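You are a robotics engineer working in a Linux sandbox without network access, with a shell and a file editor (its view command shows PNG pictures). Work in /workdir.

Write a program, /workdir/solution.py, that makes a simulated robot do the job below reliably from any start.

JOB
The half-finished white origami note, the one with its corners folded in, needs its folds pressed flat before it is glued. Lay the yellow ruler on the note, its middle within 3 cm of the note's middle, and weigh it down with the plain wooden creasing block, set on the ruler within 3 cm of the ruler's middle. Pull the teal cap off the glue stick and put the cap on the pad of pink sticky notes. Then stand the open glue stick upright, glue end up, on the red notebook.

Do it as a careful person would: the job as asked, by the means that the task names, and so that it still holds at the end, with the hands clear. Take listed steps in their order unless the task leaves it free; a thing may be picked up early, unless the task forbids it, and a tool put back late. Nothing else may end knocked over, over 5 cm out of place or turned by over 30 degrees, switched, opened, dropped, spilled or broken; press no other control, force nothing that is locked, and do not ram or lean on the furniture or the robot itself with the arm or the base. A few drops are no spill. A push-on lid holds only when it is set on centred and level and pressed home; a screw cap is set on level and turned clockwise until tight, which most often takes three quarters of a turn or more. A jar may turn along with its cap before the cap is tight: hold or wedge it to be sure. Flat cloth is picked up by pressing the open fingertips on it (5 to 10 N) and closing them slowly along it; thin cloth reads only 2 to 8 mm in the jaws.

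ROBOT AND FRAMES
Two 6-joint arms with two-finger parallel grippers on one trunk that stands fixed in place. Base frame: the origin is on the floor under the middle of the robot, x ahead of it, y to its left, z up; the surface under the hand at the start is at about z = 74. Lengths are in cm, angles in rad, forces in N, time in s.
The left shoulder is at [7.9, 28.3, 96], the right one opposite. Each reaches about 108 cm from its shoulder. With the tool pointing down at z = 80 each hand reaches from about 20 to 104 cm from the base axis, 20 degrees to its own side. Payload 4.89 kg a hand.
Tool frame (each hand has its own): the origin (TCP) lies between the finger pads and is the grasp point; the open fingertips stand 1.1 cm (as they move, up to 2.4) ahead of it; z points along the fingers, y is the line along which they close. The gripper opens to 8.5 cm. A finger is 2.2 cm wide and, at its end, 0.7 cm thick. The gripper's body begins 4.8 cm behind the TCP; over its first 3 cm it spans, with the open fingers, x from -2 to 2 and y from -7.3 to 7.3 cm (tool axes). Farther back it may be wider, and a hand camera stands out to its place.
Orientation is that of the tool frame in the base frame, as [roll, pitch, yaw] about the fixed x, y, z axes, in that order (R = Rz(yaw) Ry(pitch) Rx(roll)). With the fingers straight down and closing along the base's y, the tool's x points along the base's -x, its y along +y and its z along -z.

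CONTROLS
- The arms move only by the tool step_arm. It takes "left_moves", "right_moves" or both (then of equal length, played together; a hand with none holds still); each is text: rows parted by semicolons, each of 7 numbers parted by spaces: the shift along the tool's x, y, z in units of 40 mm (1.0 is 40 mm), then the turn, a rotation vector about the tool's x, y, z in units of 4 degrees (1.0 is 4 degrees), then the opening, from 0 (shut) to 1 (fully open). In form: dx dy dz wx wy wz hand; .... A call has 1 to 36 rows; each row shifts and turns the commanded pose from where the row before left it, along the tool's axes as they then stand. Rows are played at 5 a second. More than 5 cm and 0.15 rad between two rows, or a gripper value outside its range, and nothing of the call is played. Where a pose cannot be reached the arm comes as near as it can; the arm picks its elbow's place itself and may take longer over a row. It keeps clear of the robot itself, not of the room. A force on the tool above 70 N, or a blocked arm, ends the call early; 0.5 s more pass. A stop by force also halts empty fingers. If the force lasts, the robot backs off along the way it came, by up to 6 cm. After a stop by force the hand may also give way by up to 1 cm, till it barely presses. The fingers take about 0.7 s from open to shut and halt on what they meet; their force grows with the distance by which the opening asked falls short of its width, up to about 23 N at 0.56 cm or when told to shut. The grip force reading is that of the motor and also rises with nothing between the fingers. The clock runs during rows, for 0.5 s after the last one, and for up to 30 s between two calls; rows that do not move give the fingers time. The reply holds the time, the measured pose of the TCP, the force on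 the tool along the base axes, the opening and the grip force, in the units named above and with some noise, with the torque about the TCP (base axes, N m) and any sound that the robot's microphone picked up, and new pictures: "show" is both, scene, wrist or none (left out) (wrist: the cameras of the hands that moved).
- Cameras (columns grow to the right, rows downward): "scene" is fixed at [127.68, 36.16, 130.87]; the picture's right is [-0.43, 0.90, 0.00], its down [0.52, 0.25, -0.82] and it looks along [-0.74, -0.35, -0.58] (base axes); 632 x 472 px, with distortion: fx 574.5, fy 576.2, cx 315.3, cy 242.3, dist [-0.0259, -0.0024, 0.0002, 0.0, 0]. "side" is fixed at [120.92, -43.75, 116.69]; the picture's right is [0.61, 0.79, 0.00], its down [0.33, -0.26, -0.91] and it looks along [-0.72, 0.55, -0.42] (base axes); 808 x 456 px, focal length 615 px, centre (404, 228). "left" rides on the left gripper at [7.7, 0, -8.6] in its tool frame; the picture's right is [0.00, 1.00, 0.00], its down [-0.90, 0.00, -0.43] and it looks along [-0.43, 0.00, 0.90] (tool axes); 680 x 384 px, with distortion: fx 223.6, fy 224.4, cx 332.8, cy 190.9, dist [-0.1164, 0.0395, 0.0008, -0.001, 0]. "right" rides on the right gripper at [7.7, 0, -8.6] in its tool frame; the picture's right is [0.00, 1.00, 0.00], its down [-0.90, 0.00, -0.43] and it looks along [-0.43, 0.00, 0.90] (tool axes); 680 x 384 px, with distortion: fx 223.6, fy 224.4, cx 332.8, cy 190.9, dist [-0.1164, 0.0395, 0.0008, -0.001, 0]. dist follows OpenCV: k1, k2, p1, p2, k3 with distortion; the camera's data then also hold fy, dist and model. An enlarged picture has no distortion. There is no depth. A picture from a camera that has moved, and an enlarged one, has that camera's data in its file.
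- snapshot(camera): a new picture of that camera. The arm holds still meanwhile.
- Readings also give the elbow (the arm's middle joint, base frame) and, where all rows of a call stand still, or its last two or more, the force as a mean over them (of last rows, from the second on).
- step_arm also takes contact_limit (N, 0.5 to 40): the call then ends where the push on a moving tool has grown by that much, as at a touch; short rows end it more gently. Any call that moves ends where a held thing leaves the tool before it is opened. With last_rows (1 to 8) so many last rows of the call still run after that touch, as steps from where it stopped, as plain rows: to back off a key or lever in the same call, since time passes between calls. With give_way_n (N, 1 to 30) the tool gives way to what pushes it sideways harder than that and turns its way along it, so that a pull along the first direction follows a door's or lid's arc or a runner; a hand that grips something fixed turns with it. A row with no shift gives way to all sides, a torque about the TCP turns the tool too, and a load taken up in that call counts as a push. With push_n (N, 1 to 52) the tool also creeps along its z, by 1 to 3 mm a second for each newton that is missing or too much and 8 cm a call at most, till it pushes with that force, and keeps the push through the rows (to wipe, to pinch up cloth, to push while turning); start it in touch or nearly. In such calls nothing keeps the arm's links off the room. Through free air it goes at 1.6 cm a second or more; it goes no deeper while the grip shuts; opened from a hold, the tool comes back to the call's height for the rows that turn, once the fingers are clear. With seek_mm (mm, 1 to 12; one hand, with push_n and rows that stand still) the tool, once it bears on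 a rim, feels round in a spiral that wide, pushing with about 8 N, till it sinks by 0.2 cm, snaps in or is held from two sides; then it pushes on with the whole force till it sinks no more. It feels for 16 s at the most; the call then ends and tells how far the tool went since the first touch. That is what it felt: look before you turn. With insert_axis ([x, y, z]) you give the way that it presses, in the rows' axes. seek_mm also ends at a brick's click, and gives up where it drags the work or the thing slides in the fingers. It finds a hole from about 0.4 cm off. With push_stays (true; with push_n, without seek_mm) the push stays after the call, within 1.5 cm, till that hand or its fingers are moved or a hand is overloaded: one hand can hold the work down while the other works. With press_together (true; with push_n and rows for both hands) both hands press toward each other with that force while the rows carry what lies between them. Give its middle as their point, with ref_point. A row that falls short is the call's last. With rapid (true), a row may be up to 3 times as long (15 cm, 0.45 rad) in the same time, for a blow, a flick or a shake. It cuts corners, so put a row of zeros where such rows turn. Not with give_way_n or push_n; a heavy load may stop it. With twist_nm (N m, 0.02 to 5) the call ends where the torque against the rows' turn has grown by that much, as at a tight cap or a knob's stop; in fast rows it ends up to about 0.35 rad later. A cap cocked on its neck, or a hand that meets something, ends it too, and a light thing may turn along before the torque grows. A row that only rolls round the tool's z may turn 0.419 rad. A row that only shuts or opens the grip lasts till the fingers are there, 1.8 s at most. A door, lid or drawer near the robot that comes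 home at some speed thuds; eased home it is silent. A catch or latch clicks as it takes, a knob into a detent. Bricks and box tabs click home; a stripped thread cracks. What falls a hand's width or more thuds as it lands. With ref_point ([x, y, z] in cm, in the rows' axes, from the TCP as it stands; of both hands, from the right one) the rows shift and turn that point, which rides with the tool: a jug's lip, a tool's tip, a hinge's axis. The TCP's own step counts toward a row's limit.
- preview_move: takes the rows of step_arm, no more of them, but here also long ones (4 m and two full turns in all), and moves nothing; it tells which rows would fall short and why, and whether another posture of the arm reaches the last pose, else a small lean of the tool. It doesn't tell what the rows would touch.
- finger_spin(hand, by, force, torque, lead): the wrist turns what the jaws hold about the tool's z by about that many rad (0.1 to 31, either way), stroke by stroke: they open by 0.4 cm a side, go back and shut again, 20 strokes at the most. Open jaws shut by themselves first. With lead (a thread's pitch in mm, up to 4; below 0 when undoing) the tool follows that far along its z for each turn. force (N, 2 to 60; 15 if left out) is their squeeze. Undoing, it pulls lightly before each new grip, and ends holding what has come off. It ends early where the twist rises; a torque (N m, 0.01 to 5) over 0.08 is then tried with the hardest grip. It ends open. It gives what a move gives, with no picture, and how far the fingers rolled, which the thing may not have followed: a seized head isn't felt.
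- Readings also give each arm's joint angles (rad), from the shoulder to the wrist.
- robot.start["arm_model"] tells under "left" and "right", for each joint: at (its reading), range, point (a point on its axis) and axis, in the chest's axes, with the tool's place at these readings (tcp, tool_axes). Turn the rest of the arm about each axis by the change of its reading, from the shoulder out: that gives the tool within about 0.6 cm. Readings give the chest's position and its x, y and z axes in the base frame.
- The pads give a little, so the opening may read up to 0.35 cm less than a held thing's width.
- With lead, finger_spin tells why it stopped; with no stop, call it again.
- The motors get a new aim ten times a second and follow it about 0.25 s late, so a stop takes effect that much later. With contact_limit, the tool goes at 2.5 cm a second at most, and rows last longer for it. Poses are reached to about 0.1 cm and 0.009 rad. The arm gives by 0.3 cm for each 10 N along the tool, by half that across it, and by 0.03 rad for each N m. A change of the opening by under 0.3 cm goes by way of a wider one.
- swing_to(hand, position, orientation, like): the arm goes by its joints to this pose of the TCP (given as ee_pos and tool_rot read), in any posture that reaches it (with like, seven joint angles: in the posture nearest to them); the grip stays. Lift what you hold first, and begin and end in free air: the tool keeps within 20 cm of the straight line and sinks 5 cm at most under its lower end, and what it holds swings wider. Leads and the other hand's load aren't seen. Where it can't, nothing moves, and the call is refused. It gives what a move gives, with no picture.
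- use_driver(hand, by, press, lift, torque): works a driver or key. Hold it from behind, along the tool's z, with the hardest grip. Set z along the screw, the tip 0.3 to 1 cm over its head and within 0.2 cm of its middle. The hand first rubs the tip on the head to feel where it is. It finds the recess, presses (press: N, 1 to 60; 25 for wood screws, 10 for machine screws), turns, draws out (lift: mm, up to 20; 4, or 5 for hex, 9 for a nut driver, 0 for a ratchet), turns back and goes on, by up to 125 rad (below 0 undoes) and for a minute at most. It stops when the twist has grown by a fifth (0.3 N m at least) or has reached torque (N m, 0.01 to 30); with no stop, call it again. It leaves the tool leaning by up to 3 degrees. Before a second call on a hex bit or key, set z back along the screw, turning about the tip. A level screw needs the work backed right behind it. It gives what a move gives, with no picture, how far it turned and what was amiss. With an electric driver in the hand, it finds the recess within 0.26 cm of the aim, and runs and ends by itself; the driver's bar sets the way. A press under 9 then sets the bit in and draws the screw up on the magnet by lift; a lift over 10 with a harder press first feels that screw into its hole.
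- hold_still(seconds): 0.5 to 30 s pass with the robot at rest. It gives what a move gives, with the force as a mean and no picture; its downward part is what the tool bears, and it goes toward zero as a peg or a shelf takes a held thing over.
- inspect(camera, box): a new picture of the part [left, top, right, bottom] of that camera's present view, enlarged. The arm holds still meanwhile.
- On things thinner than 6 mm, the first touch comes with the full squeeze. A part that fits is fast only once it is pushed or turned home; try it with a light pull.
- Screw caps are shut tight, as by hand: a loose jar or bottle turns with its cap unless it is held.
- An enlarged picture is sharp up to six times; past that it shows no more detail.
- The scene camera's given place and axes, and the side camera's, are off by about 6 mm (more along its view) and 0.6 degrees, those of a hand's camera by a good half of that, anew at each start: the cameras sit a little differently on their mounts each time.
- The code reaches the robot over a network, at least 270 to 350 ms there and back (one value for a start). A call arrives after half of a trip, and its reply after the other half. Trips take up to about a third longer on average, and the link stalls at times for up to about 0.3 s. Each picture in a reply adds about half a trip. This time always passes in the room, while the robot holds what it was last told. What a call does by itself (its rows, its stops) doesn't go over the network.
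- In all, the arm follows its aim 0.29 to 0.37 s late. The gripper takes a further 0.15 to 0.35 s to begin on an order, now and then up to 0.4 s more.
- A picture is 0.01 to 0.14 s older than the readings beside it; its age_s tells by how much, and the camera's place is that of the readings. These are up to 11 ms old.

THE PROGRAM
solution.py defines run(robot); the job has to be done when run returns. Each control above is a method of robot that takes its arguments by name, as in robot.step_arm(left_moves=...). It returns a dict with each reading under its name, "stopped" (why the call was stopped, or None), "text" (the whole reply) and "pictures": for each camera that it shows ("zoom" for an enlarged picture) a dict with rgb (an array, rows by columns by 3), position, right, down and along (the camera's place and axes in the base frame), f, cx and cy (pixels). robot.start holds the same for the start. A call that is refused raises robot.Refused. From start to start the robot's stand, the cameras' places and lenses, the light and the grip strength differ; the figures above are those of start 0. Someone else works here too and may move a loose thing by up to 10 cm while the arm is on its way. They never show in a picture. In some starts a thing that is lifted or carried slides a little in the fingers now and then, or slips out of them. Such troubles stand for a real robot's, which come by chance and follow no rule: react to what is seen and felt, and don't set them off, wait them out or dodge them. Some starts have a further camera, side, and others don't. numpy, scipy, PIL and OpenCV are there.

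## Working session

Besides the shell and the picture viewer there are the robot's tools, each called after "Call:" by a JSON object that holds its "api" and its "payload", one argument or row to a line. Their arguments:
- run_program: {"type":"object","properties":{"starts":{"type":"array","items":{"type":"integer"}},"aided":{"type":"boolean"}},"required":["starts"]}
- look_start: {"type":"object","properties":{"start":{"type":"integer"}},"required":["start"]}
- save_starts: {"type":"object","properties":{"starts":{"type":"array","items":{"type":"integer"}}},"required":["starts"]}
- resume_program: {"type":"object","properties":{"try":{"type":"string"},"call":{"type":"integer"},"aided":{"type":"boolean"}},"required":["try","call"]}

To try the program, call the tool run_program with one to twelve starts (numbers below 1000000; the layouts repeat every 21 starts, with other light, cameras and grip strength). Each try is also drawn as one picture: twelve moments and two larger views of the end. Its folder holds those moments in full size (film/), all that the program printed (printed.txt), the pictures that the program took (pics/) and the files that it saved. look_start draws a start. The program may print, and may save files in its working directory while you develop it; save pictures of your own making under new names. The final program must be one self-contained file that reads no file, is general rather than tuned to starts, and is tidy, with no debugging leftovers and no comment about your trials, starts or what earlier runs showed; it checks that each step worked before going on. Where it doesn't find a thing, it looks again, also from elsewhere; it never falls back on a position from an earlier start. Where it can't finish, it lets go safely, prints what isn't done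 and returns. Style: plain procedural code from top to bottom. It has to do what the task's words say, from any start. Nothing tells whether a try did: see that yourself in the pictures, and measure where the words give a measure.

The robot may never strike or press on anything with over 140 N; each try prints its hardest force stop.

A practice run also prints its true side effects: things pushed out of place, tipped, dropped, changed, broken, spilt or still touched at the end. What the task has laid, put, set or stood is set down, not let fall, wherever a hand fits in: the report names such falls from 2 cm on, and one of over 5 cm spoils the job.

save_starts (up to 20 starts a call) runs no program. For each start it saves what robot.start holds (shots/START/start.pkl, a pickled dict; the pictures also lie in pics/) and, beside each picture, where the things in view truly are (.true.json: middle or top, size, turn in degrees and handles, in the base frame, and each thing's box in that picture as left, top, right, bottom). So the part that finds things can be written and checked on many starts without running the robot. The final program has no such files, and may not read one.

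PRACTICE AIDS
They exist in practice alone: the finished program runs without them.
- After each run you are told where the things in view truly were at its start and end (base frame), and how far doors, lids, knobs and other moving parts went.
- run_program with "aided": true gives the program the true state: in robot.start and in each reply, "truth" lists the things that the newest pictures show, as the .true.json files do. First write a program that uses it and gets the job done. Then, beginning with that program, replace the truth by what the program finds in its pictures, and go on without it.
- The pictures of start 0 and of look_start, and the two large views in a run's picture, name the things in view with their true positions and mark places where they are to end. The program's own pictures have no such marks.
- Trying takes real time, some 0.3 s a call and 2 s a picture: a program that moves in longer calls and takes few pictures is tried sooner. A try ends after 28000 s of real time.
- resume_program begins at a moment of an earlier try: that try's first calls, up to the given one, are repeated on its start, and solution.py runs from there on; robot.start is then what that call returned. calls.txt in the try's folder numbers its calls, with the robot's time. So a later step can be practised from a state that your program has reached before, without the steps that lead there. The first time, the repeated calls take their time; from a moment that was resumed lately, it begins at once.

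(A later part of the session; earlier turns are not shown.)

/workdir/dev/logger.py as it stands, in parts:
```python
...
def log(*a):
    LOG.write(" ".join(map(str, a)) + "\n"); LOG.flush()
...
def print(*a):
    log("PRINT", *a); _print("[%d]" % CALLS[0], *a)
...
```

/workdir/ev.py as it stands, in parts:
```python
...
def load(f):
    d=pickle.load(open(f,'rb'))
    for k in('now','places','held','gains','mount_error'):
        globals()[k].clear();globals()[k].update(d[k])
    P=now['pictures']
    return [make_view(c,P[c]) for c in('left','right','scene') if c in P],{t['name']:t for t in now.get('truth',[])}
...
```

Call:
{"api": "run_program", "payload": {
  "starts": [4,5,6,7,8,10,11,13,15,16,17,19],
  "aided": true
}}

```text
start 4: the program ran to its end; ended at 475 s after 128 calls; force stops 0; side effects: none; picture: runs/006_start4/film.png
truly, at the start (base frame, cm): ruler middle [65.5, 18.9, 74.1], turned -90.0 degrees; folded note middle [82.1, -22.0, 74.4]; creasing block middle [80.0, 2.0, 75.2], turned -90.0 degrees; glue stick middle [93.0, 0.0, 78.5], turned -90.0 degrees; notebook middle [87.0, 18.0, 74.6], turned -90.0 degrees
truly, at the end (base frame, cm): ruler middle [81.4, -21.9, 74.2], turned -60.0 degrees; folded note middle [82.1, -22.0, 74.1]; creasing block middle [80.9, -22.0, 75.6], turned -59.0 degrees; glue stick middle [86.9, 17.8, 79.8], turned -120.0 degrees; notebook middle [87.0, 18.0, 74.6], turned -90.0 degrees; glue stick cap middle [100.2, -13.1, 76.5], turned 170.0 degrees; sticky notes middle [100.0, -13.0, 74.5], turned -90.0 degrees; pencil middle [107.9, -36.1, 82.7], turned -89.0 degrees; origami square middle [70.5, 57.0, 74.0]; colored pencil middle [107.9, -36.9, 82.6], turned -90.0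 degrees; hole punch lever middle [109.8, 30.0, 79.5], turned to -0.0 degrees (shut 0.0, open 27.0); colored pencil middle [107.9, -37.7, 82.7], turned -91.0 degrees; pencil pot middle [106.0, -36.9, 78.8], turned -90.0 degrees
truly, parts that move: hole punch lever turns from 0 (shut) to 27 (open) degrees: -0 at the start, -0 to -0 on the way, -0 at the end; crayon case lid turns from 0 (shut) to 115 (open) degrees: -0 at the start, -0 to -0 on the way, -0 at the end; embosser lever turns from 0 (shut) to 18 (open) degrees: -0 at the start, -0 to -0 on the way, -0 at the end; pencil sharpener crank turns from 0 (shut) to 360 (open) degrees: 0 at the start, 0 to 0 on the way, 0 at the end
[35] Trouble: the fingers missed the block
[128] All done.

start 5: the program ran to its end; ended at 1554 s after 596 calls; force stops 0; side effects: none; picture: runs/006_start5/film.png
truly, at the start (base frame, cm): ruler middle [65.5, 23.9, 74.1], turned -90.0 degrees; folded note middle [82.1, -17.0, 74.4]; creasing block middle [80.0, 7.0, 75.2], turned -90.0 degrees; glue stick middle [93.0, 5.0, 78.5], turned -90.0 degrees; notebook middle [87.0, 23.0, 74.6], turned -90.0 degrees; glue stick cap middle [93.0, 5.0, 82.2], turned -90.0 degrees
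truly, at the end (base frame, cm): ruler middle [85.6, -24.7, 74.2], turned -60.0 degrees; folded note middle [82.1, -17.0, 74.1]; creasing block middle [80.0, 7.0, 75.2], turned -90.0 degrees; glue stick middle [93.0, 5.0, 78.5], turned -90.0 degrees; notebook middle [87.0, 23.0, 74.6], turned -90.0 degrees; glue stick cap middle [93.0, 5.0, 82.2], turned -90.0 degrees; sticky notes middle [100.0, -8.0, 74.5], turned -90.0 degrees; pencil middle [107.9, -31.1, 82.7], turned -89.0 degrees; colored pencil middle [107.9, -31.9, 82.6], turned -90.0 degrees; colored pencil middle [107.9, -32.7, 82.7], turned -91.0 degrees; pencil pot middle [106.0, -31.9, 78.8], turned -90.0 degrees; hole punch lever middle [109.8, 35.0, 79.5], turned to -0.0 degrees (shut 0.0, open 27.0)
truly, parts that move: hole punch lever turns from 0 (shut) to 27 (open) degrees: -0 at the start, -0 to -0 on the way, -0 at the end
[61] Trouble: no steady sight of the ruler
[98] Trouble: no steady sight of the ruler
[137] Trouble: no steady sight of the ruler
[175] Trouble: no steady sight of the ruler
[212] Trouble: no steady sight of the ruler
[250] Trouble: no steady sight of the ruler
[289] Trouble: no steady sight of the ruler
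[326] Trouble: no steady sight of the ruler
[364] Trouble: no steady sight of the ruler
[403] Trouble: no steady sight of the ruler
[442] Trouble: no steady sight of the ruler
[480] Trouble: no steady sight of the ruler
[518] Trouble: no steady sight of the ruler
[555] Trouble: no steady sight of the ruler
[592] Trouble: no steady sight of the ruler
[596] Not done: the ruler is not on the note; the block is not on the ruler; the cap is not on the pad; the open stick is not on the notebook

start 6: the program ran to its end; ended at 472 s after 128 calls; force stops 0; side effects: none; picture: runs/006_start6/film.png
truly, at the start (base frame, cm): ruler middle [60.5, 18.9, 74.1], turned -90.0 degrees; folded note middle [77.1, -22.0, 74.4]; creasing block middle [75.0, 2.0, 75.2], turned -90.0 degrees; glue stick middle [88.0, 0.0, 78.5], turned -90.0 degrees; notebook middle [82.0, 18.0, 74.6], turned -90.0 degrees; origami square middle [65.5, 57.0, 74.0]; origami square middle [83.0, 58.5, 74.0]; embosser lever middle [104.4, 44.4, 78.8], turned to -0.0 degrees (shut 0.0, open 18.0); hole punch lever middle [104.8, 30.0, 79.5], turned to -0.0 degrees (shut 0.0, open 27.0); star embosser middle [104.0, 44.5, 75.7], turned -98.0 degrees; glue stick cap middle [88.0, 0.0, 82.2], turned -90.0 degrees; pencil sharpener crank middle [104.0, 55.1, 79.1], turned to 0.0 degrees (shut 0.0, open 360.0); hole punch middle [103.7, 29.9, 76.2], turned -84.0 degrees
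truly, at the end (base frame, cm): ruler middle [75.6, -20.8, 74.2], turned -59.0 degrees; folded note middle [77.1, -22.0, 74.1]; creasing block middle [75.6, -21.4, 75.6], turned -60.0 degrees; glue stick middle [81.9, 18.1, 79.8], turned -89.0 degrees; notebook middle [82.0, 18.0, 74.6], turned -90.0 degrees; glue stick cap middle [95.3, -13.7, 76.5], turned -161.0 degrees; sticky notes middle [95.0, -13.0, 74.5], turned -90.0 degrees; hole punch lever middle [104.8, 30.0, 79.5], turned to -0.0 degrees (shut 0.0, open 27.0); pencil middle [102.9, -36.1, 82.7], turned -89.0 degrees; colored pencil middle [102.9, -36.9, 82.6], turned -90.0 degrees; colored pencil middle [102.9, -37.7, 82.7], turned -91.0 degrees; pencil pot middle [101.0, -36.9, 78.8], turned -90.0 degrees; hole punch middle [103.7, 29.9, 76.2], turned -84.0 degrees; embosser lever middle [104.4, 44.4, 78.8], turned to -0.0 degrees (shut 0.0, open 18.0); origami square middle [65.5, 57.0, 74.0]; origami square middle [83.0, 58.5, 74.0]
truly, parts that move: embosser lever turns from 0 (shut) to 18 (open) degrees: -0 at the start, -0 to -0 on the way, -0 at the end; hole punch lever turns from 0 (shut) to 27 (open) degrees: -0 at the start, -0 to -0 on the way, -0 at the end; pencil sharpener crank turns from 0 (shut) to 360 (open) degrees: 0 at the start, 0 to 0 on the way, 0 at the end; crayon case lid turns from 0 (shut) to 115 (open) degrees: -0 at the start, -0 to -0 on the way, -0 at the end
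[39] Trouble: the block slipped from the fingers
[55] Trouble: the block slipped from the fingers
[128] All done.

start 7: the program ran to its end; ended at 427 s after 118 calls; force stops 0; side effects: none; picture: runs/006_start7/film.png
truly, at the start (base frame, cm): ruler middle [65.5, 18.9, 74.1], turned -90.0 degrees; folded note middle [82.1, -22.0, 74.4]; creasing block middle [80.0, 2.0, 75.2], turned -90.0 degrees; glue stick middle [93.0, 0.0, 78.5], turned -90.0 degrees; notebook middle [87.0, 18.0, 74.6], turned -90.0 degrees; glue stick cap middle [93.0, 0.0, 82.2], turned -90.0 degrees; sticky notes middle [100.0, -13.0, 74.5], turned -90.0 degrees
truly, at the end (base frame, cm): ruler middle [81.7, -22.0, 74.2], turned -60.0 degrees; folded note middle [82.1, -22.0, 74.1]; creasing block middle [81.1, -21.6, 75.6], turned -60.0 degrees; glue stick middle [87.0, 17.0, 79.8], turned -121.0 degrees; notebook middle [87.0, 18.0, 74.6], turned -90.0 degrees; glue stick cap middle [99.8, -13.5, 76.5], turned 169.0 degrees; sticky notes middle [100.0, -13.0, 74.5], turned -90.0 degrees; pencil middle [107.9, -36.1, 82.7], turned -89.0 degrees; origami square middle [70.5, 57.0, 74.0]; colored pencil middle [107.9, -36.9, 82.6], turned -90.0 degrees; hole punch lever middle [109.8, 30.0, 79.5], turned to -0.0 degrees (shut 0.0, open 27.0); colored pencil middle [107.9, -37.7, 82.7], turned -91.0 degrees; pencil pot middle [106.0, -36.9, 78.8], turned -90.0 degrees; hole punch middle [108.7, 29.9, 76.2], turned -84.0 degrees
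truly, parts that move: hole punch lever turns from 0 (shut) to 27 (open) degrees: -0 at the start, -0 to -0 on the way, -0 at the end; crayon case lid turns from 0 (shut) to 115 (open) degrees: -0 at the start, -0 to -0 on the way, -0 at the end; embosser lever turns from 0 (shut) to 18 (open) degrees: -0 at the start, -0 to -0 on the way, -0 at the end; pencil sharpener crank turns from 0 (shut) to 360 (open) degrees: 0 at the start, 0 to 0 on the way, 0 at the end
[118] All done.

start 8: the program ran to its end; ended at 1325 s after 425 calls; force stops 0; side effects: ruler was let fall 3 cm into its place; picture: runs/006_start8/film.png
truly, at the start (base frame, cm): ruler middle [65.5, 23.9, 74.1], turned -90.0 degrees; folded note middle [82.1, -17.0, 74.4]; creasing block middle [80.0, 7.0, 75.2], turned -90.0 degrees; glue stick middle [93.0, 5.0, 78.5], turned -90.0 degrees; notebook middle [87.0, 23.0, 74.6], turned -90.0 degrees; glue stick cap middle [93.0, 5.0, 82.2], turned -90.0 degrees; origami square middle [70.5, 62.0, 74.0]; sticky notes middle [100.0, -8.0, 74.5], turned -90.0 degrees
truly, at the end (base frame, cm): ruler middle [77.9, -9.4, 74.2], turned -65.0 degrees; folded note middle [81.9, -17.0, 74.1]; creasing block middle [80.0, 7.0, 75.2], turned -90.0 degrees; glue stick middle [93.0, 5.0, 78.5], turned -90.0 degrees; notebook middle [87.0, 23.0, 74.6], turned -90.0 degrees; glue stick cap middle [93.0, 5.0, 82.2], turned -90.0 degrees; sticky notes middle [100.0, -8.0, 74.5], turned -90.0 degrees; pencil middle [107.9, -31.1, 82.7], turned -89.0 degrees; colored pencil middle [107.9, -32.7, 82.7], turned -91.0 degrees; pencil pot middle [106.0, -31.9, 78.8], turned -90.0 degrees; hole punch lever middle [109.8, 35.0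, 79.5], turned to -0.0 degrees (shut 0.0, open 27.0)
truly, parts that move: hole punch lever turns from 0 (shut) to 27 (open) degrees: -0 at the start, -0 to -0 on the way, -0 at the end
[20] Trouble: the ruler slipped from the fingers
[55] Trouble: the ruler slipped from the fingers
[93] Trouble: the ruler slipped from the fingers
[121] Trouble: no steady sight of the ruler
[145] Trouble: no steady sight of the ruler
[166] Trouble: no steady sight of the ruler
[194] Trouble: no steady sight of the ruler
[217] Trouble: no steady sight of the ruler
[242] Trouble: no steady sight of the ruler
[273] Trouble: no steady sight of the ruler
[300] Trouble: no steady sight of the ruler
[325] Trouble: no steady sight of the ruler
[350] Trouble: no steady sight of the ruler
[373] Trouble: no steady sight of the ruler
[392] Trouble: no steady sight of the ruler
[421] Trouble: no steady sight of the ruler
[425] Not done: the ruler is not on the note; the block is not on the ruler; the cap is not on the pad; the open stick is not on the notebook

start 10: the program ran to its end; ended at 615 s after 176 calls; force stops 0; side effects: none; picture: runs/006_start10/film.png
truly, at the start (base frame, cm): ruler middle [65.5, 18.9, 74.1], turned -90.0 degrees; folded note middle [82.1, -22.0, 74.4]; creasing block middle [80.0, 2.0, 75.2], turned -90.0 degrees; glue stick middle [93.0, 0.0, 78.5], turned -90.0 degrees; notebook middle [87.0, 18.0, 74.6], turned -90.0 degrees; glue stick cap middle [93.0, 0.0, 82.2], turned -90.0 degrees; origami square middle [70.5, 57.0, 74.0]
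truly, at the end (base frame, cm): ruler middle [82.1, -21.9, 74.2], turned -59.0 degrees; folded note middle [82.1, -22.0, 74.1]; creasing block middle [81.5, -21.7, 75.6], turned -58.0 degrees; glue stick middle [87.3, 17.5, 79.8], turned -120.0 degrees; notebook middle [87.0, 18.0, 74.6], turned -90.0 degrees; glue stick cap middle [99.7, -13.3, 76.5], turned 166.0 degrees; sticky notes middle [100.0, -13.0, 74.5], turned -90.0 degrees; pencil middle [107.9, -36.1, 82.7], turned -89.0 degrees; origami square middle [70.5, 57.0, 74.0]; hole punch lever middle [109.8, 30.0, 79.5], turned to -0.0 degrees (shut 0.0, open 27.0); colored pencil middle [107.9, -37.7, 82.7], turned -91.0 degrees; pencil pot middle [106.0, -36.9, 78.8], turned -90.0 degrees
truly, parts that move: hole punch lever turns from 0 (shut) to 27 (open) degrees: -0 at the start, -0 to -0 on the way, -0 at the end; embosser lever turns from 0 (shut) to 18 (open) degrees: -0 at the start, -0 to -0 on the way, -0 at the end; crayon case lid turns from 0 (shut) to 115 (open) degrees: -0 at the start, -0 to -0 on the way, -0 at the end; pencil sharpener crank turns from 0 (shut) to 360 (open) degrees: 0 at the start, 0 to 0 on the way, 0 at the end
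[18] Trouble: the ruler slipped from the fingers
[37] Trouble: the ruler slipped from the fingers
[55] Trouble: the ruler slipped from the fingers
[76] Trouble: the ruler slipped from the fingers
[176] All done.

start 11: the program ran to its end; ended at 421 s after 122 calls; force stops 0; side effects: none; picture: runs/006_start11/film.png
truly, at the start (base frame, cm): ruler middle [65.5, 23.9, 74.1], turned -90.0 degrees; folded note middle [82.1, -17.0, 74.4]; creasing block middle [80.0, 7.0, 75.2], turned -90.0 degrees; glue stick middle [93.0, 5.0, 78.5], turned -90.0 degrees; notebook middle [87.0, 23.0, 74.6], turned -90.0 degrees; glue stick cap middle [93.0, 5.0, 82.2], turned -90.0 degrees; sticky notes middle [100.0, -8.0, 74.5], turned -90.0 degrees; pencil middle [107.9, -31.1, 82.7], turned -89.0 degrees; colored pencil middle [107.9, -31.9, 82.6], turned -90.0 degrees; colored pencil middle [107.9, -32.7, 82.7], turned -91.0 degrees; pencil pot middle [106.0, -31.9, 78.8], turned -90.0 degrees
truly, at the end (base frame, cm): ruler middle [81.5, -17.1, 74.2], turned -59.0 degrees; folded note middle [82.1, -17.0, 74.1]; creasing block middle [80.9, -17.4, 75.6], turned -59.0 degrees; glue stick middle [86.9, 22.8, 79.8], turned -121.0 degrees; notebook middle [87.0, 23.0, 74.6], turned -90.0 degrees; glue stick cap middle [100.1, -8.2, 76.5], turned 169.0 degrees; sticky notes middle [100.0, -8.0, 74.5], turned -90.0 degrees; pencil middle [107.9, -31.1, 82.7], turned -89.0 degrees; colored pencil middle [107.9, -31.9, 82.6], turned -90.0 degrees; colored pencil middle [107.9, -32.7, 82.7], turned -91.0 degrees; pencil pot middle [106.0, -31.9, 78.8], turned -90.0 degrees; hole punch lever middle [109.8, 35.0, 79.5], turned to -0.0 degrees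 (shut 0.0, open 27.0)
truly, parts that move: hole punch lever turns from 0 (shut) to 27 (open) degrees: -0 at the start, -0 to -0 on the way, -0 at the end; crayon case lid turns from 0 (shut) to 115 (open) degrees: -0 at the start, -0 to -0 on the way, -0 at the end; embosser lever turns from 0 (shut) to 18 (open) degrees: -0 at the start, -0 to -0 on the way, -0 at the end; pencil sharpener crank turns from 0 (shut) to 360 (open) degrees: 0 at the start, 0 to 0 on the way, 0 at the end
[122] All done.

start 13: the program ran to its end; ended at 567 s after 156 calls; force stops 0; side effects: none; picture: runs/006_start13/film.png
truly, at the start (base frame, cm): ruler middle [65.5, 18.9, 74.1], turned -90.0 degrees; folded note middle [82.1, -22.0, 74.4]; creasing block middle [80.0, 2.0, 75.2], turned -90.0 degrees; glue stick middle [93.0, 0.0, 78.5], turned -90.0 degrees; notebook middle [87.0, 18.0, 74.6], turned -90.0 degrees; origami square middle [70.5, 57.0, 74.0]; origami square middle [88.0, 58.5, 74.0]
truly, at the end (base frame, cm): ruler middle [81.6, -21.8, 74.2], turned -60.0 degrees; folded note middle [82.1, -22.0, 74.1]; creasing block middle [81.2, -22.1, 75.6], turned -60.0 degrees; glue stick middle [87.4, 17.5, 79.8], turned -111.0 degrees; notebook middle [87.0, 18.0, 74.6], turned -90.0 degrees; glue stick cap middle [100.0, -13.4, 76.5], turned 170.0 degrees; sticky notes middle [100.0, -13.0, 74.5], turned -90.0 degrees; origami square middle [70.5, 57.0, 74.0]; pencil middle [107.9, -36.1, 82.7], turned -89.0 degrees; hole punch lever middle [109.8, 30.0, 79.5], turned to -0.0 degrees (shut 0.0, open 27.0); colored pencil middle [107.9, -37.7, 82.7], turned -91.0 degrees; pencil pot middle [106.0, -36.9, 78.8], turned -90.0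 degrees; hole punch middle [108.7, 29.9, 76.2], turned -84.0 degrees; origami square middle [88.0, 58.5, 74.0]
truly, parts that move: hole punch lever turns from 0 (shut) to 27 (open) degrees: -0 at the start, -0 to -0 on the way, -0 at the end; crayon case lid turns from 0 (shut) to 115 (open) degrees: -0 at the start, -0 to -0 on the way, -0 at the end; embosser lever turns from 0 (shut) to 18 (open) degrees: -0 at the start, -0 to -0 on the way, -0 at the end; pencil sharpener crank turns from 0 (shut) to 360 (open) degrees: 0 at the start, 0 to 0 on the way, 0 at the end
[18] Trouble: the ruler slipped from the fingers
[37] Trouble: the ruler slipped from the fingers
[156] All done.

start 15: the program ran to its end; ended at 426 s after 116 calls; force stops 0; side effects: none; picture: runs/006_start15/film.png
truly, at the start (base frame, cm): ruler middle [65.5, 18.9, 74.1], turned -90.0 degrees; folded note middle [82.1, -22.0, 74.4]; creasing block middle [80.0, 2.0, 75.2], turned -90.0 degrees; glue stick middle [93.0, 0.0, 78.5], turned -90.0 degrees; notebook middle [87.0, 18.0, 74.6], turned -90.0 degrees; glue stick cap middle [93.0, 0.0, 82.2], turned -90.0 degrees; sticky notes middle [100.0, -13.0, 74.5], turned -90.0 degrees; pencil middle [107.9, -36.1, 82.7], turned -89.0 degrees; colored pencil middle [107.9, -36.9, 82.6], turned -90.0 degrees; pencil pot middle [106.0, -36.9, 78.8], turned -90.0 degrees; colored pencil middle [107.9, -37.7, 82.7], turned -91.0 degrees
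truly, at the end (base frame, cm): ruler middle [81.5, -22.1, 74.2], turned -60.0 degrees; folded note middle [82.1, -22.0, 74.1]; creasing block middle [80.9, -22.4, 75.6], turned -60.0 degrees; glue stick middle [87.1, 17.6, 79.8], turned -121.0 degrees; notebook middle [87.0, 18.0, 74.6], turned -90.0 degrees; glue stick cap middle [100.2, -13.6, 76.5], turned 170.0 degrees; sticky notes middle [100.0, -13.0, 74.5], turned -90.0 degrees; pencil middle [107.9, -36.1, 82.7], turned -89.0 degrees; origami square middle [70.5, 57.0, 74.0]; colored pencil middle [107.9, -36.9, 82.6], turned -90.0 degrees; hole punch lever middle [109.8, 30.0, 79.5], turned to -0.0 degrees (shut 0.0, open 27.0); colored pencil middle [107.9, -37.7, 82.7], turned -91.0 degrees; pencil pot middle [106.0, -36.9, 78.8], turned -90.0 degrees; hole punch middle [108.7, 29.9, 76.2], turned -84.0 degrees
truly, parts that move: hole punch lever turns from 0 (shut) to 27 (open) degrees: -0 at the start, -0 to -0 on the way, -0 at the end; crayon case lid turns from 0 (shut) to 115 (open) degrees: -0 at the start, -0 to -0 on the way, -0 at the end; embosser lever turns from 0 (shut) to 18 (open) degrees: -0 at the start, -0 to -0 on the way, -0 at the end; pencil sharpener crank turns from 0 (shut) to 360 (open) degrees: 0 at the start, 0 to 0 on the way, 0 at the end
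[116] All done.

start 16: the program ran to its end; ended at 414 s after 120 calls; force stops 0; side effects: none; picture: runs/006_start16/film.png
truly, at the start (base frame, cm): ruler middle [65.5, 23.9, 74.1], turned -90.0 degrees; folded note middle [82.1, -17.0, 74.4]; creasing block middle [80.0, 7.0, 75.2], turned -90.0 degrees; glue stick middle [93.0, 5.0, 78.5], turned -90.0 degrees; notebook middle [87.0, 23.0, 74.6], turned -90.0 degrees; origami square middle [70.5, 62.0, 74.0]
truly, at the end (base frame, cm): ruler middle [81.5, -16.6, 74.2], turned -59.0 degrees; folded note middle [82.1, -17.0, 74.1]; creasing block middle [81.2, -16.2, 75.6], turned -59.0 degrees; glue stick middle [86.5, 23.2, 79.8], turned -121.0 degrees; notebook middle [87.0, 23.0, 74.6], turned -90.0 degrees; glue stick cap middle [100.3, -8.1, 76.5], turned 170.0 degrees; sticky notes middle [100.0, -8.0, 74.5], turned -90.0 degrees; pencil middle [107.9, -31.1, 82.7], turned -89.0 degrees; colored pencil middle [107.9, -31.9, 82.6], turned -90.0 degrees; colored pencil middle [107.9, -32.7, 82.7], turned -91.0 degrees; pencil pot middle [106.0, -31.9, 78.8], turned -90.0 degrees; hole punch lever middle [109.8, 35.0, 79.5], turned to -0.0 degrees (shut 0.0, open 27.0); eraser middle [106.3, -36.3, 74.9], turned -34.0 degrees
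truly, parts that move: hole punch lever turns from 0 (shut) to 27 (open) degrees: -0 at the start, -0 to -0 on the way, -0 at the end; crayon case lid turns from 0 (shut) to 115 (open) degrees: -0 at the start, -0 to -0 on the way, -0 at the end; embosser lever turns from 0 (shut) to 18 (open) degrees: -0 at the start, -0 to -0 on the way, -0 at the end; pencil sharpener crank turns from 0 (shut) to 360 (open) degrees: 0 at the start, 0 to 0 on the way, 0 at the end
[120] All done.

start 17: the program ran to its end; ended at 629 s after 167 calls; force stops 0; side effects: none; picture: runs/006_start17/film.png
truly, at the start (base frame, cm): ruler middle [65.5, 18.9, 74.1], turned -90.0 degrees; folded note middle [82.1, -22.0, 74.4]; creasing block middle [80.0, 2.0, 75.2], turned -90.0 degrees; glue stick middle [93.0, 0.0, 78.5], turned -90.0 degrees; notebook middle [87.0, 18.0, 74.6], turned -90.0 degrees; origami square middle [70.5, 57.0, 74.0]; glue stick cap middle [93.0, 0.0, 82.2], turned -90.0 degrees
truly, at the end (base frame, cm): ruler middle [81.1, -21.6, 74.2], turned -60.0 degrees; folded note middle [82.1, -22.0, 74.1]; creasing block middle [80.7, -21.9, 75.6], turned -60.0 degrees; glue stick middle [86.7, 17.1, 79.8], turned -120.0 degrees; notebook middle [87.0, 18.0, 74.6], turned -90.0 degrees; glue stick cap middle [99.9, -13.1, 76.5], turned 169.0 degrees; sticky notes middle [100.0, -13.0, 74.5], turned -90.0 degrees; pencil middle [107.9, -36.1, 82.7], turned -89.0 degrees; origami square middle [70.5, 57.0, 74.0]; colored pencil middle [107.9, -36.9, 82.6], turned -90.0 degrees; hole punch lever middle [109.8, 30.0, 79.5], turned to -0.0 degrees (shut 0.0, open 27.0); colored pencil middle [107.9, -37.7, 82.7], turned -91.0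 degrees; pencil pot middle [106.0, -36.9, 78.8], turned -90.0 degrees; hole punch middle [108.7, 29.9, 76.2], turned -84.0 degrees
truly, parts that move: hole punch lever turns from 0 (shut) to 27 (open) degrees: -0 at the start, -0 to -0 on the way, -0 at the end; embosser lever turns from 0 (shut) to 18 (open) degrees: -0 at the start, -0 to -0 on the way, -0 at the end; crayon case lid turns from 0 (shut) to 115 (open) degrees: -0 at the start, -0 to -0 on the way, -0 at the end; pencil sharpener crank turns from 0 (shut) to 360 (open) degrees: 0 at the start, 0 to 0 on the way, 0 at the end
[17] Trouble: the ruler slipped from the fingers
[18] While letting go: the ruler slipped from the fingers
[36] Trouble: the ruler slipped from the fingers
[53] Trouble: the ruler slipped from the fingers
[167] All done.

start 19: the program ran to its end; ended at 452 s after 129 calls; force stops 0; side effects: none; picture: runs/006_start19/film.png
truly, at the start (base frame, cm): ruler middle [65.5, 23.9, 74.1], turned -90.0 degrees; folded note middle [82.1, -17.0, 74.4]; creasing block middle [80.0, 7.0, 75.2], turned -90.0 degrees; glue stick middle [93.0, 5.0, 78.5], turned -90.0 degrees; notebook middle [87.0, 23.0, 74.6], turned -90.0 degrees; origami square middle [70.5, 62.0, 74.0]; glue stick cap middle [93.0, 5.0, 82.2], turned -90.0 degrees
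truly, at the end (base frame, cm): ruler middle [81.5, -17.2, 74.2], turned -60.0 degrees; folded note middle [82.1, -17.0, 74.1]; creasing block middle [80.9, -17.5, 75.6], turned -60.0 degrees; glue stick middle [90.2, 22.1, 79.8], turned -120.0 degrees; notebook middle [87.0, 23.0, 74.6], turned -90.0 degrees; glue stick cap middle [99.8, -8.2, 76.5], turned 170.0 degrees; sticky notes middle [100.0, -8.0, 74.5], turned -90.0 degrees; pencil middle [107.9, -31.1, 82.7], turned -89.0 degrees; colored pencil middle [107.9, -31.9, 82.6], turned -90.0 degrees; colored pencil middle [107.9, -32.7, 82.7], turned -91.0 degrees; pencil pot middle [106.0, -31.9, 78.8], turned -90.0 degrees; hole punch lever middle [109.8, 35.0, 79.5], turned to -0.0 degrees (shut 0.0, open 27.0)
truly, parts that move: hole punch lever turns from 0 (shut) to 27 (open) degrees: -0 at the start, -0 to -0 on the way, -0 at the end; crayon case lid turns from 0 (shut) to 115 (open) degrees: -0 at the start, -0 to -0 on the way, -0 at the end; embosser lever turns from 0 (shut) to 18 (open) degrees: -0 at the start, -0 to -0 on the way, -0 at the end; pencil sharpener crank turns from 0 (shut) to 360 (open) degrees: 0 at the start, 0 to 0 on the way, 0 at the end
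[129] All done.
```

```bash
cd /workdir; for s in 8 10 13 17 6; do echo "== $s"; grep -B4 "left the tool" runs/006_start$s/log.txt | grep -E "^  [0-9]" | sed 's/stopped in row//; s/(right hand).*//' | cut -c1-100 | head -14; done; python3 - <<'E'
import pickle,glob
for r in sorted(glob.glob('runs/00[56]*')):
    F=[pickle.load(open(f,'rb'))['now']['right_grasp_force'] for f in sorted(glob.glob(r+'/look*'))[:16]]
    print(r[5:],max(F),end='; ')
E
```

```text
== 8
  17 t69.8 R1 [65.66 23.8  76.31 89.93 -0.23] w5.64 F[0.1, -0.1, -1.0]   
  18 t72.6 R6 [65.65 23.79 76.35 89.87 -0.  ] w3.39 F[0.7, -0.5, 1.3]   
  19 t75.2 R5 [65.71 23.8  79.83 89.93 -0.11] w3.39 F[-0.6, 0.1, -1.4]   
  20 t80.5 R30 [ 76.47  -4.15  79.8  110.67   0.23] w0.00 F[-0.5, 0.6, 0.5]    23 
  52 t180.0 R1 [ 76.3   -3.84  76.37 -69.59   0.11] w5.63 F[0.2, -0.2, 0.6]   
  53 t183.1 R6 [ 76.25  -3.79  76.41 -69.71   0.06] w3.41 F[1.0, -0.6, 2.5]   
  54 t185.6 R5 [ 76.34  -3.76  79.69 -69.59  -0.11] w3.41 F[0.3, 0.1, -0.4]   
  55 t187.1 R10 [ 77.04  -5.82  79.69 -68.27  -0.11] w0.00 F[0.5, 0.8, -0.3]    4 
  90 t294.6 R1 [ 76.56  -6.42  76.41 -68.9    0.11] w5.65 F[-0.2, 0.7, 0.4]   
  91 t297.2 R6 [ 76.59  -6.41  76.45 -68.9    0.11] w3.40 F[0.6, -0.6, -0.1]   
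  92 t299.7 R5 [ 76.52  -6.51  79.64 -68.9    0.11] w3.40 F[-0.2, 0.3, -0.8]   
  93 t302.2 R8 [ 81.01 -15.7   79.58 -58.99  -0.11] w0.00 F[-0.3, 0.4, -0.1]    8 
== 10
  15 t67.1 R1 [65.44 18.8  76.29 90.39 -0.11] w5.65 F[-0.6, 0.5, -0.3]   
  16 t70.0 R6 [65.47 18.8  76.33 90.79 -0.52] w3.41 F[-0.5, -0.2, 2.4]   
  17 t72.5 R5 [65.42 18.9  79.59 90.9  -0.52] w3.41 F[-0.4, 1.5, -0.3]   
  18 t75.0 R30 [69.21  9.08 79.59 97.84 -0.  ] w0.00 F[0.1, 0.1, 0.4]    9 
  34 t131.4 R1 [67.08 13.23 76.3  95.49  0.23] w5.63 F[-0.1, 0.4, 0.5]   
  35 t133.9 R6 [67.11 13.24 76.34 95.49 -0.23] w3.41 F[0.9, 0.0, 1.1]   
  36 t136.3 R5 [67.09 13.21 79.62 95.49 -0.11] w3.41 F[-0.2, -0.5, -0.8]   
  37 t138.8 R26 [ 70.91   4.35  79.65 102.13  -0.23] w0.00 F[-0.4, 0.3, -0.9]    9 
  52 t195.0 R1 [ 68.74   5.09  76.31 104.08   0.  ] w5.67 F[0.1, -0.2, 0.1]   
  53 t197.3 R6 [ 68.73   5.09  76.35 104.02   0.11] w3.41 F[-0.3, -0.7, -0.1]   
  54 t199.8 R5 [ 68.66   5.16  79.63 104.08   0.06] w3.41 F[-0.4, 0.0, -0.8]   
  55 t201.3 R21 [ 70.19   2.43  79.7  105.69  -0.  ] w0.00 F[0.3, -0.1, 0.9]    4 
  77 t280.0 R36 [ 81.8  -22.05  76.71 121.21   0.  ] w0.01 F[-0.2, -0.1, 0.3]  3  2 
  78 t281.3 R8 [ 81.8  -22.08  77.55 121.21  -0.11] w0.01 F[-0.3, 0.4, 0.2]    3 
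== 13
  15 t67.8 R1 [65.69 18.31 76.26 89.93  0.  ] w5.65 F[-0.5, -0.3, 0.2]   
  16 t70.4 R6 [65.69 18.31 76.31 89.93  0.  ] w3.40 F[-0.6, -0.4, 2.6]   
  17 t73.1 R5 [65.62 18.28 79.63 89.93  0.  ] w3.40 F[-0.1, -1.3, -0.5]   
  18 t75.5 R30 [68.85 10.23 79.68 95.89  0.17] w1.12 F[0.4, 0.6, -0.3]    8 
  34 t137.3 R1 [68.59 11.39 76.29 95.38 -0.29] w5.65 F[-0.8, -0.4, -0.3]   
  35 t140.6 R6 [68.58 11.4  76.34 95.37 -0.29] w3.41 F[-0.8, 0.4, 0.7]   
  36 t143.2 R5 [68.63 11.5  79.67 95.37 -0.29] w3.41 F[0.3, -0.5, -0.4]   
  37 t145.9 R25 [ 72.28   1.78  79.72 102.54   0.  ] w0.00 F[-0.3, 0.2, 0.2]    9 
== 17
  18 t75.1 R36 [65.45 18.4  79.65 89.7   0.11] w0.02 F[0.7, -0.7, -0.7]  3  1 
  33 t134.8 R1 [65.51 18.36 76.29 89.7   0.17] w5.60 F[0.1, 0.7, 0.5]   
  34 t138.1 R6 [65.49 18.37 76.33 89.7  -0.11] w3.38 F[0.3, -0.3, 0.3]   
  35 t140.8 R5 [65.47 18.36 79.66 89.7  -0.11] w3.38 F[0.1, -0.8, -0.3]   
  36 t144.5 R30 [ 72.06   1.61  79.61 102.31   0.29] w0.00 F[0.1, -0.5, 1.1]    15 
  50 t200.4 R13 [ 72.17   2.91  75.97 101.22  -0.17] w5.62 F[-0.1, 0.5, 1.0]  3  10 
  51 t201.7 R1 [ 72.19   2.91  76.33 101.22  -0.17] w5.62 F[0.6, 0.5, -0.2]   
  52 t204.3 R6 [ 72.19   2.88  76.35 101.1   -0.52] w3.41 F[0.3, 0.0, 2.5]   
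  53 t206.9 R5 [ 72.19   2.89  79.55 101.22  -0.52] w0.00 F[-0.2, 0.4, -0.1]    5 
== 6
  36 t147.1 R1 [75.19  2.19 86.09 90.62 -0.23] w7.07 F[-0.2, 0.1, -0.4]   
  37 t151.7 R9 [75.21  2.21 77.07 89.99 -0.17] w7.07 F[0.2, 0.2, 0.9]  5 
  38 t154.6 R6 [75.28  2.3  77.18 89.99  0.  ] w3.06 F[0.2, 0.9, 3.2]   
  39 t157.8 R5 [75.29  2.18 80.36 89.99  0.11] w0.02 F[-0.4, 0.6, -0.9]    5 
  52 t205.4 R10 [75.26  2.41 77.18 80.19 -0.11] w7.05 F[0.6, -0.4, 0.0]  5 
  53 t208.8 R6 [75.27  2.4  77.23 80.19 -0.11] w3.05 F[-0.1, -0.3, 2.3]   
  54 t211.1 R5 [75.31  2.41 80.44 80.19 -0.11] w3.05 F[0.0, 0.4, -0.3]   
  55 t213.4 R16 [75.4  -5.38 80.34 93.88  0.11] w0.01 F[-0.6, -1.2, 0.2]    8 
005_start1 29.7; 005_start14 0.1; 005_start3 39.4; 006_start10 35.5; 006_start11 26.5; 006_start13 21.5; 006_start15 34.6; 006_start16 24.7; 006_start17 24.3; 006_start19 29.7; 006_start4 35.6; 006_start5 36.3; 006_start6 37.4; 006_start7 20.1; 006_start8 0.2; 
```

```bash
cd /workdir; grep -E "DET.*ruler|CALL carry|PRINT" runs/006_start5/log.txt | sed 's/np.float64//' | head -18| cut -c1-130; echo; grep -E "DET.*ruler|CALL carry|PRINT" runs/006_start8/log.txt | sed 's/np.float64//' | head -36| cut -c1-130; grep -E "DET.*block|PRINT" runs/006_start4/log.txt | head -8 | cut -c1-130
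```

```text
DET 4 ruler glob [65.38 23.8 ] z74.0 yaw 90  left s0.91 b1.43 TRUE [65.5 23.9 74.1] yaw -90.0 tilt 0 err 0.16 8.3s
DET 9 ruler near [65.64 23.58] z74.0 yaw 90  right s0.93 b1.26 TRUE [65.5 23.9 74.1] yaw -90.0 tilt 0 err 0.35 2.3s
DET 11 ruler near [65.64 23.37] z74.0 yaw 90  right s0.93 b1.29 TRUE [65.5 23.9 74.1] yaw -90.0 tilt 0 err 0.55 2.4s
CALL carry right ((1.7622102224469782), array([ 81.39, -17.23,  76.53, 120.22,   0.  ]))
DET 27 ruler near [ 85.45 -24.61] z74.2 yaw 120  scene s0.75 b0.44 TRUE [ 85.6 -24.7  74.2] yaw -60.0 tilt 0 err 0.17 2.6s
DET 32 ruler near [ 78.38 -11.78] z74.2 yaw 120  right s0.63 b0.43 TRUE [ 85.6 -24.7  74.2] yaw -60.0 tilt 0 err 14.80 2.0s
DET 36 ruler near [ 85.37 -24.45] z74.2 yaw 119  right s0.45 b0.69 TRUE [ 85.6 -24.7  74.2] yaw -60.0 tilt 0 err 0.35 2.3s
DET 40 ruler near [ 78.57 -12.04] z74.2 yaw 120  right s0.64 b0.44 TRUE [ 85.6 -24.7  74.2] yaw -60.0 tilt 0 err 14.48 1.9s
DET 45 ruler near [ 85.31 -24.39] z74.2 yaw 120  scene s0.74 b0.44 TRUE [ 85.6 -24.7  74.2] yaw -60.0 tilt 0 err 0.43 2.1s
DET 49 ruler near [76.96 -9.22] z74.2 yaw 119  right s0.62 b0.42 TRUE [ 85.6 -24.7  74.2] yaw -60.0 tilt 0 err 17.73 2.1s
DET 53 ruler near [ 85.38 -24.55] z74.2 yaw 120  scene s0.75 b0.44 TRUE [ 85.6 -24.7  74.2] yaw -60.0 tilt 0 err 0.26 2.5s
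DET 57 ruler near [ 78.44 -11.9 ] z74.2 yaw 120  right s0.63 b0.43 TRUE [ 85.6 -24.7  74.2] yaw -60.0 tilt 0 err 14.67 2.4s
DET 61 ruler near [ 85.37 -24.55] z74.2 yaw 120  scene s0.75 b0.44 TRUE [ 85.6 -24.7  74.2] yaw -60.0 tilt 0 err 0.27 2.3s
PRINT Trouble: no steady sight of the ruler
DET 65 ruler near [ 85.41 -24.49] z74.2 yaw 119  left s0.51 b0.88 TRUE [ 85.6 -24.7  74.2] yaw -60.0 tilt 0 err 0.28 3.4s
DET 70 ruler near [ 78.74 -12.39] z74.2 yaw 120  right s0.62 b0.42 TRUE [ 85.6 -24.7  74.2] yaw -60.0 tilt 0 err 14.09 1.9s
DET 74 ruler near [ 85.37 -24.49] z74.2 yaw 119  right s0.39 b0.63 TRUE [ 85.6 -24.7  74.2] yaw -60.0 tilt 0 err 0.31 2.2s
DET 78 ruler near [ 78.64 -12.14] z74.2 yaw 120  right s0.63 b0.43 TRUE [ 85.6 -24.7  74.2] yaw -60.0 tilt 0 err 14.36 2.0s

DET 4 ruler glob [65.41 23.76] z74.0 yaw 90  left s0.91 b2.01 TRUE [65.5 23.9 74.1] yaw -90.0 tilt 0 err 0.17 8.3s
DET 9 ruler near [65.54 23.97] z74.0 yaw 90  right s0.90 b1.27 TRUE [65.5 23.9 74.1] yaw -90.0 tilt 0 err 0.08 2.4s
DET 11 ruler near [65.55 23.73] z74.0 yaw 90  right s0.94 b1.32 TRUE [65.5 23.9 74.1] yaw -90.0 tilt 0 err 0.18 2.4s
CALL carry right ((1.7761646842400822), array([ 81.55, -17.12,  76.55, 120.66,   0.  ]))
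PRINT Trouble: the ruler slipped from the fingers
DET 25 ruler near [76.11 -3.62] z74.2 yaw 110  right s0.88 b1.47 TRUE [76.2 -3.4 74.2] yaw -70.0 tilt 0 err 0.24 3.3s
DET 30 ruler near [73.96  2.89] z74.2 yaw 110  right s0.77 b0.57 TRUE [76.2 -3.4 74.2] yaw -70.0 tilt 0 err 6.68 2.0s
DET 34 ruler near [76.17 -3.36] z74.2 yaw 110  right s0.72 b1.04 TRUE [76.2 -3.4 74.2] yaw -70.0 tilt 0 err 0.05 2.2s
DET 38 ruler near [75.54 -1.51] z74.2 yaw 110  right s0.82 b1.15 TRUE [76.2 -3.4 74.2] yaw -70.0 tilt 0 err 2.00 2.3s
DET 40 ruler near [75.82 -3.67] z74.2 yaw 110  scene s0.86 b0.53 TRUE [76.2 -3.4 74.2] yaw -70.0 tilt 0 err 0.47 2.1s
DET 45 ruler near [76.39 -3.88] z74.2 yaw 110  right s0.89 b1.21 TRUE [76.2 -3.4 74.2] yaw -70.0 tilt 0 err 0.52 2.2s
CALL carry right ((1.0544372807604812), array([ 81.52, -17.12,  76.41, -59.21,   0.  ]))
PRINT Trouble: the ruler slipped from the fingers
DET 60 ruler near [76.3  -6.21] z74.2 yaw 111  right s0.88 b1.54 TRUE [76.3 -5.9 74.2] yaw -69.0 tilt 0 err 0.31 2.6s
DET 65 ruler near [74.68 -1.34] z74.2 yaw 111  right s0.81 b0.61 TRUE [76.3 -5.9 74.2] yaw -69.0 tilt 0 err 4.84 2.2s
DET 67 ruler near [75.98 -6.14] z74.2 yaw 110  scene s0.83 b0.51 TRUE [76.3 -5.9 74.2] yaw -69.0 tilt 0 err 0.40 2.0s
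DET 70 ruler near [72.93  3.25] z74.2 yaw 111  right s0.72 b0.52 TRUE [76.3 -5.9 74.2] yaw -69.0 tilt 0 err 9.75 2.1s
DET 74 ruler near [76.3  -5.83] z74.2 yaw 111  right s0.68 b0.99 TRUE [76.3 -5.9 74.2] yaw -69.0 tilt 0 err 0.07 2.3s
DET 78 ruler near [75.38 -3.16] z74.2 yaw 111  right s0.82 b0.62 TRUE [76.3 -5.9 74.2] yaw -69.0 tilt 0 err 2.89 2.2s
DET 80 ruler near [75.92 -6.12] z74.2 yaw 110  scene s0.85 b0.52 TRUE [76.3 -5.9 74.2] yaw -69.0 tilt 0 err 0.44 2.1s
DET 84 ruler near [76.58 -6.52] z74.2 yaw 111  right s0.88 b1.20 TRUE [76.3 -5.9 74.2] yaw -69.0 tilt 0 err 0.68 1.4s
CALL carry right ((1.058790063962915), array([ 81.47, -17.04,  76.45, -57.59,   0.  ]))
PRINT Trouble: the ruler slipped from the fingers
DET 98 ruler near [77.79 -9.39] z74.2 yaw 115  right s0.73 b1.44 TRUE [77.9 -9.4 74.2] yaw -65.0 tilt 0 err 0.11 2.9s
DET 103 ruler near [74.47 -1.77] z74.2 yaw 115  right s0.71 b0.51 TRUE [77.9 -9.4 74.2] yaw -65.0 tilt 0 err 8.37 2.0s
DET 107 ruler near [77.88 -9.28] z74.2 yaw 115  right s0.62 b0.90 TRUE [77.9 -9.4 74.2] yaw -65.0 tilt 0 err 0.12 1.8s
DET 111 ruler near [75.47 -3.9 ] z74.2 yaw 115  right s0.74 b0.54 TRUE [77.9 -9.4 74.2] yaw -65.0 tilt 0 err 6.01 1.7s
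DET 113 ruler near [77.95 -9.32] z74.2 yaw 115  right s0.67 b0.94 TRUE [77.9 -9.4 74.2] yaw -65.0 tilt 0 err 0.09 1.9s
DET 115 ruler near [76.01 -5.09] z74.2 yaw 115  right s0.80 b0.60 TRUE [77.9 -9.4 74.2] yaw -65.0 tilt 0 err 4.71 2.2s
DET 117 ruler near [77.56 -9.71] z74.2 yaw 114  scene s0.80 b0.48 TRUE [77.9 -9.4 74.2] yaw -65.0 tilt 0 err 0.46 2.3s
DET 119 ruler near [77.56 -9.7 ] z74.2 yaw 114  scene s0.78 b0.47 TRUE [77.9 -9.4 74.2] yaw -65.0 tilt 0 err 0.45 2.2s
DET 121 ruler near [77.56 -9.71] z74.2 yaw 114  scene s0.78 b0.47 TRUE [77.9 -9.4 74.2] yaw -65.0 tilt 0 err 0.46 2.4s
PRINT Trouble: no steady sight of the ruler
DET 125 ruler near [77.84 -9.55] z74.2 yaw 115  right s0.73 b1.38 TRUE [77.9 -9.4 74.2] yaw -65.0 tilt 0 err 0.16 3.5s
DET 130 ruler near [75.19 -3.38] z74.2 yaw 115  right s0.79 b0.59 TRUE [77.9 -9.4 74.2] yaw -65.0 tilt 0 err 6.60 2.2s
DET 132 ruler near [77.97 -9.33] z74.2 yaw 115  right s0.62 b0.90 TRUE [77.9 -9.4 74.2] yaw -65.0 tilt 0 err 0.10 2.5s
DET 4 block glob [79.78  2.04] z74.0 yaw 89  right s0.65 b1.00 TRUE [80.   2.  75.2] yaw -90.0 tilt 0 err 0.23 3.2s
DET 26 block near [79.87  2.07] z74.0 yaw 89  right s0.68 b1.25 TRUE [80.   2.  75.2] yaw -90.0 tilt 0 err 0.15 0.9s
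DET 31 block near [80.16  1.82] z74.0 yaw 90  right s0.84 b1.09 TRUE [80.   2.  75.2] yaw -90.0 tilt 0 err 0.25 0.8s
DET 33 block near [80.17  1.89] z74.0 yaw 90  right s0.82 b1.01 TRUE [80.   2.  75.2] yaw -90.0 tilt 0 err 0.20 0.4s
PRINT Trouble: the fingers missed the block
DET 40 block near [70.52  0.86] z74.0 yaw 84  right s0.80 b1.54 TRUE [70.4  0.9 75.2] yaw -97.0 tilt 0 err 0.13 0.8s
DET 45 block near [70.65  0.73] z74.0 yaw 82  right s0.87 b1.10 TRUE [70.4  0.9 75.2] yaw -97.0 tilt 0 err 0.30 0.3s
DET 47 block near [70.61  0.78] z74.0 yaw 83  right s0.84 b1.13 TRUE [70.4  0.9 75.2] yaw -97.0 tilt 0 err 0.24 0.4s
```

```bash
cd /workdir; cat > slides.py <<'E'
import re,sys,glob
for run in sorted(glob.glob(sys.argv[1])):
    L=open(run+'/log.txt').read().split('\n');out=[];name={};goal=None
    for i,l in enumerate(L):
        m=re.match(r'CALL take (\w+) (.*)',l)
        if m: name[m[1]]=m[2]
        if l.startswith('CALL pull_cap'): name['right']='cap'
        m=re.match(r'CALL carry (\w+) .*array\(\[(.*?)\]',l)
        if m: goal=[float(x) for x in m[2].split(',')];h=m[1]
        if l.startswith('CALL lower') and goal:
            m=re.search(r'\[(.*?)\] w(\S+)',L[i+1])
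            if m: out.append('%s %+.2f'%(name[h][:4],float(m[1].split()[2])-goal[2]))
            goal=None
        if 'slipped' in l and 'Trouble' in l: out.append('SLIP-'+l.split()[3]);goal=None
    print(run[5:],', '.join(out))
E
python3 slides.py 'runs/00[56]*'; grep -A8 "^DET 11 " runs/006_start5/log.txt | cut -c1-110;  grep -A4 "^DET 33 " runs/006_start4/log.txt | cut -c1-110
```

```text
005_start1 rule -0.09, bloc -0.19, capp +0.02, cap -0.01, open +0.00
005_start14 SLIP-ruler, rule +2.14, rule +0.02, SLIP-block, bloc -0.02, SLIP-block, capp +0.03, cap +0.01, open +0.01
005_start3 rule -0.13, bloc -0.17, cap -0.04, open +0.03
006_start10 SLIP-ruler, SLIP-ruler, SLIP-ruler, rule +0.21, SLIP-ruler, bloc +0.02, capp +0.08, cap -0.02, open +0.00
006_start11 rule -0.11, bloc -0.06, capp -0.01, cap -0.05, open +0.02
006_start13 SLIP-ruler, SLIP-ruler, rule -0.10, bloc +0.03, capp +0.02, cap +0.01, open +1.20
006_start15 rule -0.10, bloc -0.12, capp +0.02, cap +0.00, open -0.01
006_start16 rule -0.12, bloc -0.17, capp +0.00, cap -0.02, open +0.03
006_start17 SLIP-ruler, SLIP-ruler, SLIP-ruler, rule +0.01, bloc -0.21, capp -0.01, cap +0.00, open +0.00
006_start19 rule -0.07, bloc -0.17, capp +0.01, cap -0.02, open +0.01
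006_start4 rule -0.12, bloc -0.15, capp -0.02, cap -0.02, open +0.00
006_start5 rule -0.10
006_start6 rule -0.09, SLIP-block, SLIP-block, bloc -0.06, cap +0.01, open +0.10
006_start7 rule -0.11, bloc -0.01, capp -0.01, cap -0.03, open +0.00
006_start8 SLIP-ruler, SLIP-ruler, SLIP-ruler
DET 11 ruler near [65.64 23.37] z74.0 yaw 90  right s0.93 b1.29 TRUE [65.5 23.9 74.1] yaw -90.0 tilt 0 err 0.5
  12 t59.8 R1 [65.52 23.29 85.32 89.3  -0.  ] w5.66 F[0.4, 0.0, 1.1]   
  13 t64.0 R9 [65.54 23.36 77.33 89.3  -0.  ] w5.60 F[0.3, -0.2, -0.7]  5 
  14 t66.7 R13 [65.54 23.38 75.96 89.3  -0.  ] w5.61 F[0.3, 0.4, 0.4]  3 stopped in row 10 (right hand): the f
  15 t68.0 R1 [65.53 23.39 76.27 89.3  -0.  ] w5.61 F[-0.4, -0.2, -0.1]   
  16 t71.2 R6 [65.54 23.37 76.33 89.82 -0.  ] w3.46 F[0.0, -0.2, -0.9]   
CALL carry right (np.float64(1.7622102224469782), array([ 81.39, -17.23,  76.53, 120.22,   0.  ]))
  17 t73.8 R5 [65.59 23.45 79.76 89.82  0.11] w3.46 F[0.0, 0.9, 0.9]   
  18 t80.9 R30 [ 81.25 -17.34  79.52 119.9    0.17] w3.46 F[0.7, 0.4, -0.2]   
DET 33 block near [80.17  1.89] z74.0 yaw 90  right s0.82 b1.01 TRUE [80.   2.  75.2] yaw -90.0 tilt 0 err 0.2
  34 t145.1 R10 [80.16  1.93 77.15 89.99 -0.11] w7.01 F[0.3, -0.8, 0.1]  5 
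  35 t147.8 R6 [80.16  1.92 77.12 89.99  0.4 ] w0.00 F[0.1, -0.2, 0.0]   
PRINT Trouble: the fingers missed the block
CALL let_go
```

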